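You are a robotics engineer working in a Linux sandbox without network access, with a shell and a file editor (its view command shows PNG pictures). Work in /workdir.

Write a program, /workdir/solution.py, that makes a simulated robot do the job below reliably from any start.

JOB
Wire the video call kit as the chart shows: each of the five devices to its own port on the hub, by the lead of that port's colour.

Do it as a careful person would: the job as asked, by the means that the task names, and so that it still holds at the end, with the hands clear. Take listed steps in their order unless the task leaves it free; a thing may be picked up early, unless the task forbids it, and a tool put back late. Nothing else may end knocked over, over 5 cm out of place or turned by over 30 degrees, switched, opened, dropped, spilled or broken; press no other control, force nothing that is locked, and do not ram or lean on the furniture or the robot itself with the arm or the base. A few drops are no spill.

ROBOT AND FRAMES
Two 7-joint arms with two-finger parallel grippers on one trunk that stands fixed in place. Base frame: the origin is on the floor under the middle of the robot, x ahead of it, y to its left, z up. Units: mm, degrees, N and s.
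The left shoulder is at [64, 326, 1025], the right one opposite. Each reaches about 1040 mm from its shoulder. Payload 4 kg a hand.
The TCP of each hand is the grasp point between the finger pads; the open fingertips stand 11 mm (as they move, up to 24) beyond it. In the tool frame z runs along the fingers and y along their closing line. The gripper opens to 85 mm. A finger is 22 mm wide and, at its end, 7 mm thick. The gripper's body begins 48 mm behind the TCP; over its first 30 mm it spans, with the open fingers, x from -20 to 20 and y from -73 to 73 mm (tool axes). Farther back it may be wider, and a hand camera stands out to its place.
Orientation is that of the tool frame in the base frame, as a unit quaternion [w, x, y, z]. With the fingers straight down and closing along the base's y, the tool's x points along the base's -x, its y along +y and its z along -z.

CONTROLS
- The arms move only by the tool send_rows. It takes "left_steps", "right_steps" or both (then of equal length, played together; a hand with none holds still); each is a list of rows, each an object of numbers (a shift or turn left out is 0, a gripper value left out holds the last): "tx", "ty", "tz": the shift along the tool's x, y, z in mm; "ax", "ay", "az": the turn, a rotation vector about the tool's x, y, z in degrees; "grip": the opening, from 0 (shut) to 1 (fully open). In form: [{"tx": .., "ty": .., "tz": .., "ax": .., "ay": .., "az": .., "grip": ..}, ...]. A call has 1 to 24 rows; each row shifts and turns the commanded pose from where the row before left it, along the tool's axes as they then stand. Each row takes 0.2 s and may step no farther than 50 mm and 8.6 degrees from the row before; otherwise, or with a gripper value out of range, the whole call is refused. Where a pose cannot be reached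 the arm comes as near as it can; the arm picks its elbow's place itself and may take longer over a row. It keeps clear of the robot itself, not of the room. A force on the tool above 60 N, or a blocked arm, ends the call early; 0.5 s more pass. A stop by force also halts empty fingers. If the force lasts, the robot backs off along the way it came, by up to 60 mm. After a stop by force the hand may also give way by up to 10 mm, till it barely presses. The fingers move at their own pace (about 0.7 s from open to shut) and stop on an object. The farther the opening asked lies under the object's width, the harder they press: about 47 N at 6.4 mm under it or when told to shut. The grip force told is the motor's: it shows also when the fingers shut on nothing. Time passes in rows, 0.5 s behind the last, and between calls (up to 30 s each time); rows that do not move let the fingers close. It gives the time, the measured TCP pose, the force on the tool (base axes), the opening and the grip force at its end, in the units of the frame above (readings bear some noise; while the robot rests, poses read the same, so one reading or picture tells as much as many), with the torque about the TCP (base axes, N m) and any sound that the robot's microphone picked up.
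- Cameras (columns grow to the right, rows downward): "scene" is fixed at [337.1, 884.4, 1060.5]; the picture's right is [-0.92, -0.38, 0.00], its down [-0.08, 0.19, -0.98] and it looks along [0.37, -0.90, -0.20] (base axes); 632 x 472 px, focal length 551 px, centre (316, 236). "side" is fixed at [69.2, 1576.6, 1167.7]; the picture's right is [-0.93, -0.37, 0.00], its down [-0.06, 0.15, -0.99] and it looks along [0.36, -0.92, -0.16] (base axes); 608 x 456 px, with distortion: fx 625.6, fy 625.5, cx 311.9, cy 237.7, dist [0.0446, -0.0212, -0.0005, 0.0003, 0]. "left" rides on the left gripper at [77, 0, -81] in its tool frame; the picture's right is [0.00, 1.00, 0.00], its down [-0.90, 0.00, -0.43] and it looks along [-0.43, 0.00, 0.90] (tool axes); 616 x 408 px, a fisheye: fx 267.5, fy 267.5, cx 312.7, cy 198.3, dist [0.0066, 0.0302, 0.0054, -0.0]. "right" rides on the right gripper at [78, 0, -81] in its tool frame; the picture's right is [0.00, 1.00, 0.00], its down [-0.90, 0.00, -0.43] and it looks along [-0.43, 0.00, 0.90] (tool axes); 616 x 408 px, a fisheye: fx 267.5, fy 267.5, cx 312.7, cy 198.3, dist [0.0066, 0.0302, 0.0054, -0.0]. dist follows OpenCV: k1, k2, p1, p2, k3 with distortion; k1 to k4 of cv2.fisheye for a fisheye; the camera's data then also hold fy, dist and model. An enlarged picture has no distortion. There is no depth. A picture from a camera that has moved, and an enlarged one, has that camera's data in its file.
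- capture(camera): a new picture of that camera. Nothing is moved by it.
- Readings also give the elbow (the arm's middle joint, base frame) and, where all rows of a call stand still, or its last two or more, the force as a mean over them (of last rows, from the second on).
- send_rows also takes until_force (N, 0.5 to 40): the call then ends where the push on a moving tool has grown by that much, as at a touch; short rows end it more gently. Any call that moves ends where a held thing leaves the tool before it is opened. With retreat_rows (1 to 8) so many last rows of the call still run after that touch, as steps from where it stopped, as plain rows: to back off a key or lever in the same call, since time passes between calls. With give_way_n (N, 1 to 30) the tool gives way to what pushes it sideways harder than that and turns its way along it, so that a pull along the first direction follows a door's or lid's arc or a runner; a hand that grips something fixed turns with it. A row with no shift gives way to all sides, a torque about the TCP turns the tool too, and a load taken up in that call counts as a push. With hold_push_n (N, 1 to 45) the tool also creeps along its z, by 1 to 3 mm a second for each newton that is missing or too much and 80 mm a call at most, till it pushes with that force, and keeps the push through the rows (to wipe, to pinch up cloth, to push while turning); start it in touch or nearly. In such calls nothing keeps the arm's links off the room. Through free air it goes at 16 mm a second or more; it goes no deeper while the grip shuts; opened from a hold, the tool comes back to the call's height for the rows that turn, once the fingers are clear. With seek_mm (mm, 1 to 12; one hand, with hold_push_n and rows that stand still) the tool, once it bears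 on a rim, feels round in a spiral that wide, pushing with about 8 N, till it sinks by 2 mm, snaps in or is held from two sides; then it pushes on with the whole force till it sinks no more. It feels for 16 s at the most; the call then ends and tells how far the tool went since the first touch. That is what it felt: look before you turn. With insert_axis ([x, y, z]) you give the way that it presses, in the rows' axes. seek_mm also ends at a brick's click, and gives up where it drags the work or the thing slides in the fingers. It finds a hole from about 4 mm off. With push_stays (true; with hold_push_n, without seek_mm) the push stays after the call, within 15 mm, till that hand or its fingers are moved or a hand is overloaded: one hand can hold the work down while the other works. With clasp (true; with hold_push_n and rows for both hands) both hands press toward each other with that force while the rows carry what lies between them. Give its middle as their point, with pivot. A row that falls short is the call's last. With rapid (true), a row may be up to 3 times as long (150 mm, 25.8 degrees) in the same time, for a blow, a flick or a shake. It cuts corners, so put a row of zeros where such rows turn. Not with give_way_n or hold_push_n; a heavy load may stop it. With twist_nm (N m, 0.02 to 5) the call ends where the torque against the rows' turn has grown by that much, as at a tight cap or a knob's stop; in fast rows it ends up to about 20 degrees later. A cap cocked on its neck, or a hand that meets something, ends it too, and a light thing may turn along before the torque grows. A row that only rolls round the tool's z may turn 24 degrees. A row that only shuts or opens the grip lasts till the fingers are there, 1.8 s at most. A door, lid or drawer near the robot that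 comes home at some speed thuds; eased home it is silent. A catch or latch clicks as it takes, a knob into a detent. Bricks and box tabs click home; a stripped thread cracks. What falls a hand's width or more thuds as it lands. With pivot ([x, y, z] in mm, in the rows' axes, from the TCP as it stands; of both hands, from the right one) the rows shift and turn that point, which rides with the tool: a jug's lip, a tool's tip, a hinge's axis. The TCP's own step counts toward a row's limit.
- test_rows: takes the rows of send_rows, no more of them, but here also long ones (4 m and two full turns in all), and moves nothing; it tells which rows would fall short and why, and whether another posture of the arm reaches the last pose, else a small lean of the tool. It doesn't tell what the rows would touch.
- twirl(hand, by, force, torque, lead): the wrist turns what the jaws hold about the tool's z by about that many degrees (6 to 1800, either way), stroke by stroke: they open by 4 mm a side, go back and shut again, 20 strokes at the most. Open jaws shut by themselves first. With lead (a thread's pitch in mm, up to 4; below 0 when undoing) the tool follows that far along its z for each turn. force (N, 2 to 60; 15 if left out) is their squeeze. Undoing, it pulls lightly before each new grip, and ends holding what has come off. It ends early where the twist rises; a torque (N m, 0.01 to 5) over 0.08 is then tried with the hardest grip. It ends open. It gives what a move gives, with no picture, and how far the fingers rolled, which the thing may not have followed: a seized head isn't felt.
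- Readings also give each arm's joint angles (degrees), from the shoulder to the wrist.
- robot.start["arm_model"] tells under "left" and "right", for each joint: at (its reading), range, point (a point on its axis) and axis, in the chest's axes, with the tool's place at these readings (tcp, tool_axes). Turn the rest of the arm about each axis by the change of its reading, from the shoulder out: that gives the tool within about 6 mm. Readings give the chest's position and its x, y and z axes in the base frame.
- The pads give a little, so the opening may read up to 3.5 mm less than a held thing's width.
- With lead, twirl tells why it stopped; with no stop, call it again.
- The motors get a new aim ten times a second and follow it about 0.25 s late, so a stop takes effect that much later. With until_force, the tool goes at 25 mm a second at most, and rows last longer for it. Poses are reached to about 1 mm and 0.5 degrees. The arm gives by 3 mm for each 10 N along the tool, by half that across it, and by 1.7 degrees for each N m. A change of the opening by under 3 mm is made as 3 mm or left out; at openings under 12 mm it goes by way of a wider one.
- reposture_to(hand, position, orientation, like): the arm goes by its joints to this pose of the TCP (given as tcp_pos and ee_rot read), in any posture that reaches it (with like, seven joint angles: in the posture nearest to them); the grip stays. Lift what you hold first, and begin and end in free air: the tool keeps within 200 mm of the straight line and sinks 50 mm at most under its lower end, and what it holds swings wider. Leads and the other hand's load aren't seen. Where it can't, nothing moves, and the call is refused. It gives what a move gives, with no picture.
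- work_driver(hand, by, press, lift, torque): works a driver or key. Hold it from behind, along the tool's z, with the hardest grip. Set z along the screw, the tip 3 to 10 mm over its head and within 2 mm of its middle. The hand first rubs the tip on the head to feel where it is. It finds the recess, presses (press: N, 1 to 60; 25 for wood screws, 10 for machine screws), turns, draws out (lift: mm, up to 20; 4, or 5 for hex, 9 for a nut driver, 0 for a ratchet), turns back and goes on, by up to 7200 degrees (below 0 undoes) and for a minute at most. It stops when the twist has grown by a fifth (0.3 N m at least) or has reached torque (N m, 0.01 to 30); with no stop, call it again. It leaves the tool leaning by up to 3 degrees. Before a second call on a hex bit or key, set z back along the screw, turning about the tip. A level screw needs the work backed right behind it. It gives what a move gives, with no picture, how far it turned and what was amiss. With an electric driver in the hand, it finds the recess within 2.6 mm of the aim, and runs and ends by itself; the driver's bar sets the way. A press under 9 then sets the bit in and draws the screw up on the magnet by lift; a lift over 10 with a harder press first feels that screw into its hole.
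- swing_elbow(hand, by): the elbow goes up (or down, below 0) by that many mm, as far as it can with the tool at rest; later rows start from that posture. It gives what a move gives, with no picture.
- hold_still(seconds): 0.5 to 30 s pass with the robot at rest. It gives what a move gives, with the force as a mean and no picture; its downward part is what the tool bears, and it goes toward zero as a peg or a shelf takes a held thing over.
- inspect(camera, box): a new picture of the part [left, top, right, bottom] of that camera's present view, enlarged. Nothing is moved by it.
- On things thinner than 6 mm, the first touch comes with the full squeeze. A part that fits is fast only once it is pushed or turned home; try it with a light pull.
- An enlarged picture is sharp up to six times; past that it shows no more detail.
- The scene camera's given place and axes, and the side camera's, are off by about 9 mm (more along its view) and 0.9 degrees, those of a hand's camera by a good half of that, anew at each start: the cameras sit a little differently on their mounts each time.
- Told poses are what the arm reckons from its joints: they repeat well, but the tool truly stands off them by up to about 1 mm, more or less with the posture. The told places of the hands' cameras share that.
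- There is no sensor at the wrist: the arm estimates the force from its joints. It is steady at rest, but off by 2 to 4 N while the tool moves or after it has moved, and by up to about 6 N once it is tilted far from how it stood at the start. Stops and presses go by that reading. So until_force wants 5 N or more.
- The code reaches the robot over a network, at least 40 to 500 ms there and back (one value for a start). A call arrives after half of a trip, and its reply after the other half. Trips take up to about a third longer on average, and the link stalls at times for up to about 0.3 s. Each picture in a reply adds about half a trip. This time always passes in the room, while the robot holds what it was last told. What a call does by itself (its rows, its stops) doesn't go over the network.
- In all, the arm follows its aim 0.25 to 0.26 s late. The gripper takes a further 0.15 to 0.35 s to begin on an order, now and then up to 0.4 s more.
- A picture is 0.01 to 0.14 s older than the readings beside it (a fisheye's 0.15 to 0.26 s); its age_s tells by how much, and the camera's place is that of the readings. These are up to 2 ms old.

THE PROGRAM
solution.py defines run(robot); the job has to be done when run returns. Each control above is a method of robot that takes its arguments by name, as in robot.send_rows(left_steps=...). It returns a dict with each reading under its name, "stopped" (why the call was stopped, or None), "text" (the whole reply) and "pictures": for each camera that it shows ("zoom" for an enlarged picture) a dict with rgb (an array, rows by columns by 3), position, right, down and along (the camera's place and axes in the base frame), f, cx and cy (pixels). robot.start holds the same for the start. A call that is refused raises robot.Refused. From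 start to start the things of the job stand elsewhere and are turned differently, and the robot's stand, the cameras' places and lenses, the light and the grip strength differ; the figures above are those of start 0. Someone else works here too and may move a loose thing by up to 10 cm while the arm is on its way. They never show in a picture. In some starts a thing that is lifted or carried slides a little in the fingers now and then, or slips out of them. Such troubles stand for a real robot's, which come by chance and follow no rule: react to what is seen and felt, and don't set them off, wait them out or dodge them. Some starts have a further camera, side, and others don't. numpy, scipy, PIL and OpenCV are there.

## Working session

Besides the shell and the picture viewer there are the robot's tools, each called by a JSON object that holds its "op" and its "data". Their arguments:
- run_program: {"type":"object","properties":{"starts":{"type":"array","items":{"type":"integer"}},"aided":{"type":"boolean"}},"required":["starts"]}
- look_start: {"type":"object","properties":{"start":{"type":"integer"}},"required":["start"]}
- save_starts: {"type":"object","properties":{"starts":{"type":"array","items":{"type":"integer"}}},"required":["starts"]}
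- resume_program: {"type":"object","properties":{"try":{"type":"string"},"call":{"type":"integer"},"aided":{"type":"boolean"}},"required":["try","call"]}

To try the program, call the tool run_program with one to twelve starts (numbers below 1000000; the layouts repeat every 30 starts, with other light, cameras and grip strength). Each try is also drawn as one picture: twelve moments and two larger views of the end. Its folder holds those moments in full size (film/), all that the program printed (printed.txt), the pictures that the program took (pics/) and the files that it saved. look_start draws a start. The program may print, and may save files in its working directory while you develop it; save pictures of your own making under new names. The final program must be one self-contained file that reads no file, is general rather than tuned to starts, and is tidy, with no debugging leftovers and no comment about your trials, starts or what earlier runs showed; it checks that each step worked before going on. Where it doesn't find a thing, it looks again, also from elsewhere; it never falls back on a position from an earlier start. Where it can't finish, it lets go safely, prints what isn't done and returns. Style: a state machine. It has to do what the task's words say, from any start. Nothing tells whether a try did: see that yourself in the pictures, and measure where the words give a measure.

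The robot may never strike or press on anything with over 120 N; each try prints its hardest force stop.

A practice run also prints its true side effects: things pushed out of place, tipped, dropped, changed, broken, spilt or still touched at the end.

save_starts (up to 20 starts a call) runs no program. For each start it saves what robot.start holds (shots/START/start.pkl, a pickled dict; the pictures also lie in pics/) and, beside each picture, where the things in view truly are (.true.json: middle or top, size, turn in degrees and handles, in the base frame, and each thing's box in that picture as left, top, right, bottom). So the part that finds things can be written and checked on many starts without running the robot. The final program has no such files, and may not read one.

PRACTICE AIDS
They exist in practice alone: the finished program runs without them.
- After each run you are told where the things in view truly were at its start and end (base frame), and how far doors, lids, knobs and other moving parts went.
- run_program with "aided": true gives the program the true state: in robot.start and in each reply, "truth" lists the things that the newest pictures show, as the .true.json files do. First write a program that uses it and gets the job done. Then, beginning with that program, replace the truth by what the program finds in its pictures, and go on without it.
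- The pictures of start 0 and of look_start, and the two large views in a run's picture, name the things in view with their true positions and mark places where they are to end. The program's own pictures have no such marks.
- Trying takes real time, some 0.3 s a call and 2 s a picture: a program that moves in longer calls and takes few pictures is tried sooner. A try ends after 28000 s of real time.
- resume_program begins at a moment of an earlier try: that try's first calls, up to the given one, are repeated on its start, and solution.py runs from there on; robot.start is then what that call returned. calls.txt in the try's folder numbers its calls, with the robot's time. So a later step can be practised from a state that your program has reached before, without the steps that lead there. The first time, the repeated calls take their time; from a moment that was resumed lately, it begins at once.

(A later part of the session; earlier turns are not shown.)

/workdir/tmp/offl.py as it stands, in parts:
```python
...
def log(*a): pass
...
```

{"op": "run_program", "data": {"starts": [341,336,343,335], "aided": true}}

```text
start 341: the program ran to its end; ended at 1565 s after 792 calls; force stops 0; side effects: none; picture: runs/017_start341/film.png
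truly, at the start (base frame, mm): blue lead middle [626.0, 162.0, 742.0]; blue plug middle [621.0, 302.0, 745.0], turned -24.0 degrees; blue plug middle [662.0, 285.0, 745.0], turned -24.0 degrees; yellow lead middle [531.0, -218.0, 743.0]; yellow plug middle [508.0, -113.0, 747.0], turned 0.0 degrees; yellow plug middle [552.0, -113.0, 747.0], turned 0.0 degrees; green lead middle [591.0, 13.0, 743.0]; green plug middle [552.0, 124.0, 747.0], turned 15.0 degrees; green plug middle [595.0, 135.0, 747.0], turned 15.0 degrees; red lead middle [597.0, 368.0, 743.0]; red plug middle [572.0, 475.0, 746.0], turned 25.0 degrees; red plug middle [611.0, 494.0, 746.0], turned 25.0 degrees; white lead middle [645.0, -127.0, 742.0]; white plug middle [627.0, 32.0, 746.0], turned -2.0 degrees; white plug middle [671.0, 31.0, 746.0], turned -2.0 degrees
truly, at the end (base frame, mm): blue lead middle [635.0, -14.0, 762.0]; blue plug middle [576.0, 103.0, 748.0], turned -132.0 degrees; blue plug middle [670.0, 108.0, 745.0], turned 174.0 degrees; yellow lead middle [604.0, 258.0, 764.0]; yellow plug middle [691.0, 198.0, 782.0], turned -90.0 degrees; yellow plug middle [691.0, 318.0, 782.0], turned -89.0 degrees; green lead middle [633.0, -24.0, 769.0]; green plug middle [691.0, 109.0, 782.0], turned -89.0 degrees; green plug middle [691.0, -90.0, 782.0], turned -90.0 degrees; red lead middle [606.0, -97.0, 765.0]; red plug middle [692.0, -208.0, 782.0], turned -90.0 degrees; red plug middle [692.0, 21.0, 782.0], turned -89.0 degrees; white lead middle [645.0, -127.0, 742.0]; white plug middle [627.0, 32.0, 746.0], turned -2.0 degrees; white plug middle [671.0, 31.0, 746.0], turned -2.0 degrees
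Not done: 2 of the blue lead's plugs are not in their ports.
Not done: 2 of the white lead's plugs are not in their ports.

start 336: the program ran to its end; ended at 1797 s after 927 calls; force stops 0; side effects: none; picture: runs/017_start336/film.png
truly, at the start (base frame, mm): blue lead middle [630.0, 174.0, 743.0]; blue plug middle [613.0, 292.0, 745.0], turned -15.0 degrees; blue plug middle [655.0, 281.0, 745.0], turned -15.0 degrees; yellow lead middle [597.0, -197.0, 743.0]; yellow plug middle [544.0, -104.0, 747.0], turned 18.0 degrees; yellow plug middle [586.0, -91.0, 747.0], turned 18.0 degrees; green lead middle [548.0, -21.0, 743.0]; green plug middle [523.0, 69.0, 747.0], turned -12.0 degrees; green plug middle [566.0, 59.0, 747.0], turned -12.0 degrees; red lead middle [590.0, 340.0, 743.0]; red plug middle [626.0, 458.0, 746.0], turned -24.0 degrees; red plug middle [666.0, 440.0, 746.0], turned -24.0 degrees; white lead middle [637.0, -75.0, 743.0]; white plug middle [641.0, 88.0, 746.0], turned -22.0 degrees; white plug middle [682.0, 72.0, 746.0], turned -22.0 degrees
truly, at the end (base frame, mm): blue lead middle [581.0, 136.0, 750.0]; blue plug middle [613.0, 292.0, 745.0], turned -17.0 degrees; blue plug middle [689.0, 154.0, 782.0], turned -90.0 degrees; yellow lead middle [599.0, -197.0, 743.0]; yellow plug middle [544.0, -104.0, 747.0], turned 17.0 degrees; yellow plug middle [596.0, -88.0, 747.0], turned 14.0 degrees; green lead middle [602.0, -5.0, 761.0]; green plug middle [691.0, 109.0, 782.0], turned -90.0 degrees; green plug middle [691.0, -90.0, 782.0], turned -90.0 degrees; red lead middle [544.0, -30.0, 753.0]; red plug middle [692.0, 22.0, 781.0], turned -90.0 degrees; red plug middle [593.0, -179.0, 747.0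], turned -133.0 degrees; white lead middle [574.0, -136.0, 755.0]; white plug middle [689.0, 66.0, 782.0], turned -90.0 degrees; white plug middle [689.0, -335.0, 782.0], turned -91.0 degrees
Not done: 1 of the red lead's plugs are not in their ports.
Not done: 1 of the blue lead's plugs are not in their ports.
Not done: 2 of the yellow lead's plugs are not in their ports.

start 343: the program ran to its end; ended at 1620 s after 719 calls; force stops 0; side effects: none; picture: runs/017_start343/film.png
truly, at the start (base frame, mm): blue lead middle [616.0, 243.0, 742.0]; blue plug middle [623.0, 384.0, 745.0], turned -25.0 degrees; blue plug middle [663.0, 365.0, 745.0], turned -25.0 degrees; yellow lead middle [521.0, -201.0, 743.0]; yellow plug middle [526.0, -94.0, 747.0], turned -15.0 degrees; yellow plug middle [568.0, -105.0, 747.0], turned -15.0 degrees; green lead middle [526.0, 54.0, 743.0]; green plug middle [532.0, 174.0, 747.0], turned -13.0 degrees; green plug middle [574.0, 164.0, 747.0], turned -13.0 degrees; red lead middle [631.0, 444.0, 743.0]; red plug middle [648.0, 542.0, 746.0], turned 14.0 degrees; red plug middle [690.0, 552.0, 746.0], turned 14.0 degrees; white lead middle [628.0, -44.0, 742.0]; white plug middle [644.0, 115.0, 746.0], turned -14.0 degrees; white plug middle [687.0, 105.0, 746.0], turned -14.0 degrees
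truly, at the end (base frame, mm): blue lead middle [581.0, 298.0, 762.0]; blue plug middle [689.0, 450.0, 783.0], turned -91.0 degrees; blue plug middle [690.0, 154.0, 782.0], turned -90.0 degrees; yellow lead middle [521.0, -201.0, 743.0]; yellow plug middle [525.0, -94.0, 747.0], turned -14.0 degrees; yellow plug middle [567.0, -105.0, 747.0], turned -13.0 degrees; green lead middle [520.0, 70.0, 743.0]; green plug middle [547.0, 196.0, 747.0], turned -19.0 degrees; green plug middle [574.0, 164.0, 747.0], turned -12.0 degrees; red lead middle [649.0, -88.0, 744.0]; red plug middle [598.0, 10.0, 747.0], turned 47.0 degrees; red plug middle [592.0, -15.0, 746.0], turned 95.0 degrees; white lead middle [542.0, -215.0, 750.0]; white plug middle [689.0, -335.0, 783.0], turned -90.0 degrees; white plug middle [553.0, -9.0, 746.0], turned -3.0 degrees
Not done: 2 of the red lead's plugs are not in their ports.
Not done: 2 of the green lead's plugs are not in their ports.
Not done: 2 of the yellow lead's plugs are not in their ports.
Not done: 1 of the white lead's plugs are not in their ports.

start 335: the program ran to its end; ended at 1821 s after 1053 calls; force stops 0; side effects: none; picture: runs/017_start335/film.png
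truly, at the start (base frame, mm): blue lead middle [620.0, 220.0, 742.0]; blue plug middle [603.0, 357.0, 745.0], turned -2.0 degrees; blue plug middle [647.0, 355.0, 745.0], turned -2.0 degrees; yellow lead middle [556.0, -243.0, 743.0]; yellow plug middle [544.0, -136.0, 747.0], turned -6.0 degrees; yellow plug middle [588.0, -141.0, 747.0], turned -6.0 degrees; green lead middle [616.0, -24.0, 743.0]; green plug middle [575.0, 89.0, 747.0], turned 9.0 degrees; green plug middle [619.0, 96.0, 747.0], turned 9.0 degrees; red lead middle [577.0, 390.0, 743.0]; red plug middle [607.0, 510.0, 746.0], turned -21.0 degrees; red plug middle [648.0, 494.0, 746.0], turned -21.0 degrees; white lead middle [630.0, -193.0, 743.0]; white plug middle [620.0, -34.0, 747.0], turned -4.0 degrees; white plug middle [663.0, -36.0, 746.0], turned -4.0 degrees
truly, at the end (base frame, mm): blue lead middle [587.0, 302.0, 758.0]; blue plug middle [689.0, 450.0, 783.0], turned -90.0 degrees; blue plug middle [689.0, 154.0, 782.0], turned -91.0 degrees; yellow lead middle [578.0, 192.0, 749.0]; yellow plug middle [611.0, 297.0, 748.0], turned -29.0 degrees; yellow plug middle [625.0, 277.0, 750.0], turned -11.0 degrees; green lead middle [593.0, -84.0, 760.0]; green plug middle [583.0, 61.0, 747.0], turned -3.0 degrees; green plug middle [691.0, -90.0, 782.0], turned -90.0 degrees; red lead middle [577.0, 390.0, 743.0]; red plug middle [607.0, 509.0, 746.0], turned -21.0 degrees; red plug middle [648.0, 494.0, 746.0], turned -21.0 degrees; white lead middle [517.0, -288.0, 748.0]; white plug middle [689.0, -335.0, 782.0], turned -90.0 degrees; white plug middle [527.0, -109.0, 746.0], turned -3.0 degrees
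Not done: 2 of the red lead's plugs are not in their ports.
Not done: 1 of the green lead's plugs are not in their ports.
Not done: 2 of the yellow lead's plugs are not in their ports.
Not done: 1 of the white lead's plugs are not in their ports.
```

```bash
cd /workdir; cat > tmp/probe.py <<'EOF'
import re,sys,glob,numpy as np
for f in sorted(glob.glob('/workdir/runs/017*/log.txt')):
    print(f[14:26]); last=None; line=''; col=None
    for l in open(f):
        if ' PROBE ' not in l: continue
        w=l.split(); off,rot,a,b,ang=[eval(x) for x in re.findall(r'\[[^\]]*\]',l)]
        key=(w[2],w[4])
        if key!=last:
            if w[4] in('z','y','roll'): print(line); line='  %-6s %s'%(w[2],w[3]) if w[4]=='z' else '          '
            line+=' %s:'%w[4]; last=key
        v={'z':b[2],'y':b[1],'roll':rot[0],'pitch':rot[1],'yaw':rot[2],'again':0}[w[4]]
        c={'z':off[1],'y':off[0]}.get(w[4],v)
        line+=' %+.0f>%.0f'%(v,b[0]) if w[4] not in 'zy' else ' %+.1f>%.0f'%(c,b[0])
        if w[-1]!='-': line+='*'
    print(line)
EOF
./py tmp/probe.py | grep -v '^$'
```

```text
017_start335
  green  r z: -4.0>5 -3.0>5 -2.0>7 -1.0>7 +0.0>9 +1.0>3 +2.0>3 +3.0>3 +4.0>3
           y: -3.0>3 -2.4>3 -1.8>3 -1.2>5 -0.6>3 +0.0>8 +0.6>7 +1.2>10 +1.8>5 +2.4>3 +3.0>3
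           roll: -9>5 -6>5 -4>5 -2>3 +2>7 +4>3 +6>5 +9>4 pitch: -9>5 -6>3 -3>7 +3>5 +6>3 +9>5 yaw: -6>4 -3>3 +3>7 +6>5 again: +0>7
  blue   l z: -4.0>2 -3.0>4 -2.0>2 -1.0>6 +0.0>2 +1.0>5 +2.0>5 +3.0>6 +4.0>6
           y: -3.0>3 -2.4>3 -1.8>3 -1.2>3 -0.6>3 +0.0>3 +0.6>2 +1.2>3 +1.8>3 +2.4>3 +3.0>3
           roll: -9>3 -6>3 -4>3 -2>2 +2>3 +4>2 +6>2 +9>3 pitch: -9>1 -6>2 -3>2 +3>3 +6>3 +9>4 yaw: -6>2 -3>3 +3>3 +6>2 again: +0>3
  yellow l z: -4.0>-1 -3.0>-0 -2.0>0 -1.0>1 +0.0>2 +1.0>2 +2.0>2 +3.0>-0 +4.0>-1
           y: -3.0>-0 -2.4>-0 -1.8>-0 -1.2>2 -0.6>-0 +0.0>3 +0.6>3 +1.2>2 +1.8>-0 +2.4>2 +3.0>-0
           roll: -9>1 -6>2 -4>2 -2>1 +2>7 +4>4 +6>2 +9>2 pitch: -9>1 -6>1 -3>2 +3>2 +6>1 +9>2 yaw: -6>1 -3>2 +3>2 +6>3 again: +0>2
  white  r z: -4.0>2 -3.0>3 -2.0>5 -1.0>5 +0.0>5 +1.0>3 +2.0>2 +3.0>2 +4.0>2
           y: -3.0>2 -2.4>2 -1.8>2 -1.2>3 -0.6>5 +0.0>2 +0.6>5 +1.2>4 +1.8>3 +2.4>3 +3.0>3
           roll: -9>4 -6>3 -4>5 -2>5 +2>5 +4>5 +6>5 +9>5 pitch: -9>4 -6>5 -3>5 +3>5 +6>5 +9>2 yaw: -6>4 -3>3 +3>5 +6>4 again: +0>5
017_start336
  white  r z: -4.0>1 -3.0>0 -2.0>3 -1.0>1 +0.0>3 +1.0>3 +2.0>1 +3.0>1 +4.0>1
           y: -3.0>1 -2.4>1 -1.8>1 -1.2>3 -0.6>1 +0.0>1 +0.6>0 +1.2>1 +1.8>1 +2.4>3 +3.0>1
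           roll: -9>1 -6>2 -4>2 -2>1 +2>1 +4>3 +6>1 +9>0 pitch: -9>3 -6>3 -3>3 +3>1 +6>3 +9>3 yaw: -6>3 -3>2 +3>2 +6>0 again: +0>2
  green  l z: -4.0>1 -3.0>2 -2.0>2 -1.0>4 +0.0>4 +1.0>3 +2.0>1 +3.0>1 +4.0>1
           y: -3.0>1 -2.4>1 -1.8>3 -1.2>0 -0.6>2 +0.0>7 +0.6>4 +1.2>1 +1.8>0 +2.4>0 +3.0>1
           roll: -9>2 -6>3 -4>2 -2>2 +2>2 +4>2 +6>3 +9>3 pitch: -9>2 -6>3 -3>4 +3>0 +6>4 +9>3 yaw: -6>7 -3>3 +3>1 +6>4 again: +0>4
  red    l z: -4.0>1 -3.0>2 -2.0>2 -1.0>10 +0.0>10 +1.0>10 +2.0>2 +3.0>1 +4.0>1
           y: -3.0>1 -2.4>10 -1.8>2 -1.2>10 -0.6>10 +0.0>1 +0.6>10 +1.2>1 +1.8>10 +2.4>1 +3.0>2
           roll: -9>9 -6>10 -4>10 -2>10 +2>1 +4>10 +6>10 +9>9 pitch: -9>4 -6>5 -3>6 +3>9 +6>6 +9>4 yaw: -6>6 -3>2 +3>2 +6>2 again: +0>3
  blue   l z: -4.0>2 -3.0>3 -2.0>5 -1.0>5 +0.0>5 +1.0>4 +2.0>5 +3.0>3 +4.0>3
           y: -3.0>3 -2.4>3 -1.8>3 -1.2>3 -0.6>3 +0.0>5 +0.6>5 +1.2>5 +1.8>4 +2.4>3 +3.0>2
           roll: -9>4 -6>4 -4>3 -2>5 +2>5 +4>6 +6>4 +9>5 pitch: -9>4 -6>4 -3>5 +3>5 +6>5 +9>4 yaw: -6>4 -3>5 +3>5 +6>4 again: +0>5
017_start341
  green  l z: -4.0>1 -3.0>3 -2.0>2 -1.0>6 +0.0>3 +1.0>4 +2.0>1 +3.0>1 +4.0>1
           y: -3.0>1 -2.4>1 -1.8>1 -1.2>8 -0.6>1 +0.0>8 +0.6>3 +1.2>4 +1.8>1 +2.4>1 +3.0>1
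           roll: -9>3 -6>3 -4>1 -2>3 +2>3 +4>1 +6>3 +9>1 pitch: -9>3 -6>2 -3>5 +3>9 +6>1 +9>5 yaw: -6>7 -3>8 +3>0 +6>2 again: +0>5
  yellow l z: -4.0>2 -3.0>2 -2.0>3 -1.0>3 +0.0>5 +1.0>5 +2.0>5 +3.0>2 +4.0>1
           y: -3.0>1 -2.4>1 -1.8>1 -1.2>7 -0.6>6 +0.0>7 +0.6>1 +1.2>7 +1.8>1 +2.4>1 +3.0>1
           roll: -9>3 -6>3 -4>1 -2>4 +2>5 +4>4 +6>1 +9>3 pitch: -9>3 -6>3 -3>3 +3>1 +6>3 +9>5 yaw: -6>5 -3>5 +3>5 +6>5 again: +0>5
  red    l z: -4.0>2 -3.0>2 -2.0>2 -1.0>9 +0.0>6 +1.0>7 +2.0>2 +3.0>2 +4.0>2
           y: -3.0>2 -2.4>2 -1.8>9 -1.2>2 -0.6>9 +0.0>9 +0.6>7 +1.2>7 +1.8>2 +2.4>9 +3.0>2
           roll: -9>6 -6>6 -4>6 -2>5 +2>5 +4>5 +6>6 +9>6 pitch: -9>4 -6>4 -3>5 +3>8 +6>8 +9>5 yaw: -6>1 -3>2 +3>1 +6>2 again: +0>1
017_start343
  red    l z: -4.0>3 -3.0>11 -2.0>10 -1.0>11 +0.0>11 +1.0>2 +2.0>10 +3.0>22 +4.0>23
           y: -3.0>23 -2.4>24 -1.8>24 -1.2>24 -0.6>24 +0.0>24 +0.6>24 +1.2>24 +1.8>24 +2.4>24 +3.0>24
           roll: -9>24 -6>24 -4>22 -2>22 +2>23 +4>24 +6>24 +9>24 pitch: -9>24 -6>24 -3>24 +3>24 +6>23 +9>23 yaw: -6>23 -3>24 +3>24 +6>24 again: +0>24
  blue   l z: -4.0>2 -3.0>2 -2.0>4 -1.0>4 +0.0>4 +1.0>4 +2.0>5 +3.0>4 +4.0>5
           y: -3.0>3 -2.4>3 -1.8>3 -1.2>3 -0.6>3 +0.0>3 +0.6>4 +1.2>5 +1.8>3 +2.4>2 +3.0>2
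           roll: -9>4 -6>4 -4>4 -2>5 +2>5 +4>3 +6>4 +9>4 pitch: -9>4 -6>4 -3>4 +3>4 +6>5 +9>4 yaw: -6>4 -3>5 +3>4 +6>4 again: +0>4
  white  r z: -4.0>3 -3.0>3 -2.0>3 -1.0>6 +0.0>6 +1.0>4 +2.0>3 +3.0>3 +4.0>3
           y: -3.0>3 -2.4>4 -1.8>4 -1.2>4 -0.6>6 +0.0>6 +0.6>5 +1.2>3 +1.8>6 +2.4>3 +3.0>3
           roll: -9>5 -6>5 -4>4 -2>3 +2>6 +4>3 +6>5 +9>5 pitch: -9>3 -6>6 -3>6 +3>6 +6>4 +9>5 yaw: -6>5 -3>3 +3>6 +6>5 again: +0>5
```

```bash
cd /workdir; grep PROBE runs/017_start336/log.txt | grep " red " | head -20 | cut -d' ' -f5- ; ./py - <<'EOF'
import re,glob,numpy as np
import matplotlib
EOF
awk '/PROBE red l y/{c++} c==5' runs/017_start336/log.txt | cut -c1-150 | head -12
```

```text
l z [0, -4.0] [0, 0, 0] [-5.73, -2.89, -4.99] [1.22, -3.16, -5.16] [-0.1, 0.3, -0.4] -
l z [0, -3.0] [0, 0, 0] [-3.12, 0.06, -2.82] [2.37, -0.19, -1.73] [0.0, -0.3, 0.1] -
l z [0, -2.0] [0, 0, 0] [-4.09, -0.18, -3.32] [1.87, 0.21, -2.39] [-0.2, 0.2, 0.0] -
l z [0, -1.0] [0, 0, 0] [-4.15, 0.76, -2.55] [9.99, 0.26, -1.17] [0.2, -0.1, 0.1] -
l z [0, 0.0] [0, 0, 0] [-3.61, 0.36, -0.77] [9.52, 0.38, -1.26] [0.3, 0.3, 0.2] -
l z [0, 1.0] [0, 0, 0] [-4.32, 0.63, 1.18] [9.65, 0.11, -1.45] [-0.4, 0.0, 0.0] -
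l z [0, 2.0] [0, 0, 0] [-3.88, -0.21, 3.75] [1.59, -0.01, 3.42] [-0.1, -0.1, -0.0] -
l z [0, 3.0] [0, 0, 0] [-4.05, -0.21, 3.15] [1.32, -0.36, 2.64] [0.3, 0.3, -0.0] -
l z [0, 4.0] [0, 0, 0] [-3.74, 0.79, 4.43] [1.43, 0.77, 3.8] [-0.2, -0.2, -0.2] -
l y [-3.0, 0.0] [0, 0, 0] [-4.38, -3.27, 0.45] [1.38, -3.57, 0.48] [0.2, -0.3, -0.1] -
l y [-2.4, 0.0] [0, 0, 0] [-3.97, -2.29, 0.1] [9.5, -0.09, -1.42] [-0.0, 0.1, 0.8] -
l y [-1.8, 0.0] [0, 0, 0] [-4.53, -3.46, 1.17] [1.57, -3.74, 0.17] [-0.3, -0.3, -0.3] -
l y [-1.2, 0.0] [0, 0, 0] [-3.79, -1.06, 0.98] [9.64, -0.19, -1.42] [0.3, 0.6, -0.2] -
l y [-0.6, 0.0] [0, 0, 0] [-3.87, -1.26, 0.7] [9.69, -0.13, -1.17] [-0.2, -0.1, -0.2] -
l y [0.0, 0.0] [0, 0, 0] [-4.37, -1.26, 1.4] [1.47, -1.93, 1.71] [-0.2, 0.2, -0.2] -
l y [0.6, 0.0] [0, 0, 0] [-3.98, 1.04, -0.35] [10.15, -0.21, -1.25] [-0.1, 0.0, -0.0] -
l y [1.2, 0.0] [0, 0, 0] [-4.44, 3.05, 0.43] [1.37, 2.84, -0.03] [0.0, -0.3, 0.3] -
l y [1.8, 0.0] [0, 0, 0] [-3.42, 2.0, 0.28] [9.81, 0.01, -1.22] [0.1, 0.1, -0.3] -
l y [2.4, 0.0] [0, 0, 0] [-3.95, 4.28, 1.35] [1.41, 3.96, 0.48] [-0.1, 0.1, 0.1] -
l y [3.0, 0.0] [0, 0, 0] [-3.67, 3.65, 0.7] [1.57, 3.38, 0.47] [0.3, -0.3, 0.2] -
 1723 PROBE red l y [-0.6, 0.0] [0, 0, 0] [-3.87, -1.26, 0.7] [9.69, -0.13, -1.17] [-0.2, -0.1, -0.2] -
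 1726   . rows 4  l [661.3  20.  805.6] err [ 0.4 -1.4  2.3] 0.4 F [-0.5 -0.4  0.8] w 12.0 t 1218.6 J [  8  66 -56  67  68  65 113]  
 1728   . rows 1  l [656.8  21.3 804.8] err [-0.1 -0.7  1.5] 0.4 F [1. 0. 1.] w 12.0 t 1219.5 J [  7  66 -56  68  68  65 112]  
 1730   . rows 3  l [664.5  20.8 804.6] err [-0.4 -1.2  1.3] 0.3 F [-2.2 -0.9  0.1] w 12.0 t 1220.9 J [  8  67 -56  66  67  65 114]  
 1734   . rows 18 {'until_force': 8} l [670.5  20.2 805.2] err [0. 0. 0.] 0.0 F [-2.4 -1.1 -0.4] w 12.0 t 1223.3 J [  8  67 -56  64  67  66 116] stoppTraceback (most recent call last):
  File "<stdin>", line 2, in <module>
ModuleNotFoundError: No module named 'matplotlib'
```

```bash
cd /workdir; grep -h "stopped in" runs/016*/log.txt | sed 's/.*stopped in row [0-9]* ([a-z]* hand)//' | cut -c1-260 | sort | uniq -c | sort -rn | head; grep -ho "heard: [a-z, ]*" runs/016*/log.txt | sort | uniq -c; grep -h "heard: " runs/016*/log.txt | grep -v snap | cut -c1-100 | head
```

```text
    885 : the force on the tool changed by as much as was asked; the commanded pose now lies on the row's line, as far along as the tool got 
     64 : the force on the tool changed by as much as was asked; the commanded pose now lies on the row's line, as far along as the tool got ['heard: snap']
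      8 : the force on the tool changed by as much as was asked; the commanded pose now lies on the row's line, as far along as the tool got
      4 : the held thing left the tool; the commanded pose is now the measured one 
      1 : the held thing left the tool; the commanded pose is now the measured one ['heard: thud']
     10 heard: pop
    121 heard: snap
      1 heard: thud
      2 heard: thud, thud
 1160   . rows 6  r [ 638.8 -334.   806.9] err [ 0.5 -0.9  1.5] 0.6 F [-1.1 -0.9 -0.6] w 21.6 t 821.
 2096   . rows 24 {'until_force': 16} l [553.  224.5 854.5] err [0. 0. 0.] 0.0 F [-0.4  1.5  0.1] w 
  889   . rows 6  l [644.2 448.8 803.5] err [ 0.9 -0.9 -1.1] 0.3 F [ 1.2 -2.2  0.2] w 16.8 t 683.3 J
  461   . rows 6  l [642.6 500.3 803.5] err [-0.   0.2 -0.6] 0.6 F [ 0.3 -0.4 -0.8] w 16.8 t 342.1 J
 2486   . rows 24 {'until_force': 16} l [625.9 116.3 853.6] err [-0.2  0.1  0.9] 0.3 F [-0.3  0.4 -2
 2607   . rows 24 {'until_force': 25} l [576.1 -99.9 785.5] err [-3.4 -1.   0.5] 0.3 F [ 0.1  0.  -0
 2830   . rows 6  r [ 645.  -283.4  805.6] err [1.4 0.7 0.5] 0.9 F [ 1.2  0.9 -1.1] w 20.7 t 2148.8 
  421   . rows 6  l [641.2 450.1 804.5] err [-0.   0.1  0.6] 0.2 F [ 0.8 -0.4  0.3] w 16.8 t 319.2 J
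  747   . rows 6  l [639.8 368.3 805.3] err [ 0.2 -0.9  1.1] 0.6 F [-0.6 -0.9  1.9] w 16.4 t 592.8 J
 1684   . rows 1  r [453.3 -70.6 761.1] err [-0.9  0.5 -0.3] 0.9 F [-1.3  0.7  0.3] w 25.5 t 1270.7 
```

```bash
cd /workdir; for f in runs/016*/log.txt; do grep -E "^ *[0-9]+   \. |PUSH|LOST|STOPPED|==" $f | grep -B4 -E "heard: pop" | sed -E 's/ J \[[^]]*\]//; s/stopped in.*got/STOP/; s/ +/ /g' | cut -c1-140 | sed "s/^/${f:14:3}/"; done | grep -v "== AIM"; echo; grep -h "heard: snap" runs/016*/log.txt | grep -v until_force | cut -c1-90
```

```text
330 1154 . rows 13 {'until_force': 40} r [ 681. -333.3 806. ] err [-26.6 -0.2 0.7] 3.3 F [-38.4 5.4 10.9] w 21.6 t 817.9 
330 1154 PUSH white 0 40 depth 8.9 - off [-0.3 -2.2] [-38.4 5.4 10.9]
330 1156 . rows 4 r [ 682.4 -333.1 804.7] err [-10.3 0. -0.6] 1.1 F [-23.8 1.4 2.3] w 21.6 t 819.3 ['heard: snap']
330 1160 . rows 6 r [ 638.8 -334. 806.9] err [ 0.5 -0.9 1.5] 0.6 F [-1.1 -0.9 -0.6] w 21.6 t 821.0 ['heard: pop']
332 881 . rows 13 {'until_force': 40} l [685.8 449.6 806.5] err [-26.5 -0.2 0.1] 4.3 F [-32.1 -9.3 12.6] w 16.8 t 679.6 
332 881 PUSH blue 0 40 depth 8.7 - off [ 0.3 -0. ] [-32.1 -9.3 12.6]
332 884 . rows 4 l [686.8 449.4 804.8] err [-10.8 -0.5 -1.6] 1.6 F [-26. -3. 9.1] w 16.8 t 681.2 ['heard: snap']
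332 889 . rows 6 l [644.2 448.8 803.5] err [ 0.9 -0.9 -1.1] 0.3 F [ 1.2 -2.2 0.2] w 16.8 t 683.3 ['heard: pop']
334 453 . rows 13 {'until_force': 40} l [685.7 501.1 805.4] err [-26. 0.4 -0.7] 3.4 F [-31.7 -6.6 9.5] w 16.8 t 338.9 
334 453 PUSH blue 1 40 depth 9.7 - off [ 0.8 -0.2] [-31.7 -6.6 9.5]
334 456 . rows 4 l [685.9 501. 804.4] err [-10.1 0.3 -1.7] 1.0 F [-24.1 -3. 5.4] w 16.8 t 340.3 ['heard: snap']
334 461 . rows 6 l [642.6 500.3 803.5] err [-0. 0.2 -0.6] 0.6 F [ 0.3 -0.4 -0.8] w 16.8 t 342.1 ['heard: pop']
334--
334 2568 == CARRY
334 2579 . rows 24 {'until_force': 16} l [512.6 101. 855.7] err [0. 0. 0.] 0.0 F [ 7.1 0.7 -3.3] w 2.1 t 1965.0 STOP 
334 2579 STOPPED STOP
334 2579 == SET_DOWN
334 2607 . rows 24 {'until_force': 25} l [576.1 -99.9 785.5] err [-3.4 -1. 0.5] 0.3 F [ 0.1 0. -0.1] w 2.1 t 1978.3 ['heard: pop']
334--
334 2824 . rows 13 {'until_force': 40} r [ 687.8 -284.4 805.9] err [-25.2 0.2 -0.3] 3.0 F [-36.9 3.9 7. ] w 20.7 t 2145.5 
334 2824 PUSH white 0 40 depth 10.6 - off [-0.3 -2.7] [-36.9 3.9 7. ]
334 2827 . rows 5 r [ 688.8 -284.3 804.7] err [-7.6 0.3 -1.5] 0.6 F [-20. -1.6 0.3] w 20.7 t 2147.1 ['heard: snap']
334 2830 . rows 6 r [ 645. -283.4 805.6] err [1.4 0.7 0.5] 0.9 F [ 1.2 0.9 -1.1] w 20.7 t 2148.8 ['heard: pop']
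335 414 . rows 13 {'until_force': 40} l [685.4 451.1 805.9] err [-25.1 0.3 -0.5] 3.7 F [-33.7 -5.2 6.7] w 16.8 t 315.8 
335 414 PUSH blue 1 40 depth 10.4 - off [ 0.9 -1.1] [-33.7 -5.2 6.7]
335 417 . rows 5 l [685.8 451.1 804.6] err [-8.3 0.3 -1.8] 1.0 F [-23.3 -1. 1.6] w 16.8 t 317.4 ['heard: snap']
335 421 . rows 6 l [641.2 450.1 804.5] err [-0. 0.1 0.6] 0.2 F [ 0.8 -0.4 0.3] w 16.8 t 319.2 ['heard: pop']
337 741 . rows 13 {'until_force': 40} l [683.1 369.1 804.2] err [-29.8 -0. 0.3] 3.8 F [-33.6 4.1 10.9] w 16.4 t 589.7 
337 741 PUSH yellow 0 40 depth 9.7 - off [-0. -2.6] [-33.6 4.1 10.9]
337 744 . rows 4 l [687.6 369.2 802.6] err [-9.6 0. -1.3] 1.7 F [-18.8 -0.8 5.6] w 16.4 t 591.0 ['heard: snap']
337 747 . rows 6 l [639.8 368.3 805.3] err [ 0.2 -0.9 1.1] 0.6 F [-0.6 -0.9 1.9] w 16.4 t 592.8 ['heard: pop']
340 1926 . rows 12 {'until_force': 40} r [683.9 116.8 802.8] err [-28.2 0.4 0.6] 3.1 F [-33.6 -3.7 8.7] w 21.2 t 1589.2 
340 1926 PUSH white 0 40 depth 7.8 - off [ 0.3 -1.4] [-33.6 -3.7 8.7]
340 1928 . rows 4 r [687.6 116.5 800.9] err [-10.7 0. -1.3] 0.8 F [-20.2 -6.4 3.8] w 21.2 t 1590.6 ['heard: snap']
340 1933 . rows 6 r [643.1 114.2 798.7] err [ 0.1 -1.3 -0.6] 0.5 F [0.9 0.2 0.3] w 20.8 t 1592.5 ['heard: pop']
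341 1389 == CARRY
341 1405 . rows 24 {'until_force': 16} r [ 533.8 -129.4 874.4] err [0. 0. 0.] 0.0 F [ 2.7 3.4 -1.7] w 2.6 t 1044.2 STOP 
341 1405 STOPPED STOP
341 1405 == SET_DOWN
341 1446 . rows 24 {'until_force': 25} r [ 578.3 -332.3 786.5] err [-1.4 -3.6 0.7] 0.4 F [0.1 0.4 1.5] w 2.6 t 1057.7 ['heard: pop']
342 2520 . rows 13 {'until_force': 40} l [683.9 550.9 805.9] err [-26. 0.2 0. ] 3.3 F [-29.4 -5.8 10.3] w 16.8 t 1999.6 
342 2520 PUSH blue 0 40 depth 9.6 - off [ 0.9 -0.7] [-29.4 -5.8 10.3]
342 2523 . rows 4 l [684.5 550.7 804.8] err [-9.8 -0. -1.1] 0.8 F [-22.7 -1.9 4.9] w 16.8 t 2001.2 ['heard: snap']
342 2527 . rows 6 l [640.1 549.2 804. ] err [-0.6 -0.6 -0.8] 0.2 F [ 1. 1.2 -0.2] w 16.8 t 2003.1 ['heard: pop']

 1156   . rows 4  r [ 682.4 -333.1  804.7] err [-10.3   0.   -0.6] 1.1 F [-23.8   1.4   2.
  884   . rows 4  l [686.8 449.4 804.8] err [-10.8  -0.5  -1.6] 1.6 F [-26.   -3.    9.1] 
  456   . rows 4  l [685.9 501.  804.4] err [-10.1   0.3  -1.7] 1.0 F [-24.1  -3.    5.4] 
 2827   . rows 5  r [ 688.8 -284.3  804.7] err [-7.6  0.3 -1.5] 0.6 F [-20.   -1.6   0.3] 
  417   . rows 5  l [685.8 451.1 804.6] err [-8.3  0.3 -1.8] 1.0 F [-23.3  -1.    1.6] w 1
  744   . rows 4  l [687.6 369.2 802.6] err [-9.6  0.  -1.3] 1.7 F [-18.8  -0.8   5.6] w 1
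 1928   . rows 4  r [687.6 116.5 800.9] err [-10.7   0.   -1.3] 0.8 F [-20.2  -6.4   3.8] 
 2523   . rows 4  l [684.5 550.7 804.8] err [-9.8 -0.  -1.1] 0.8 F [-22.7  -1.9   4.9] w 1
```

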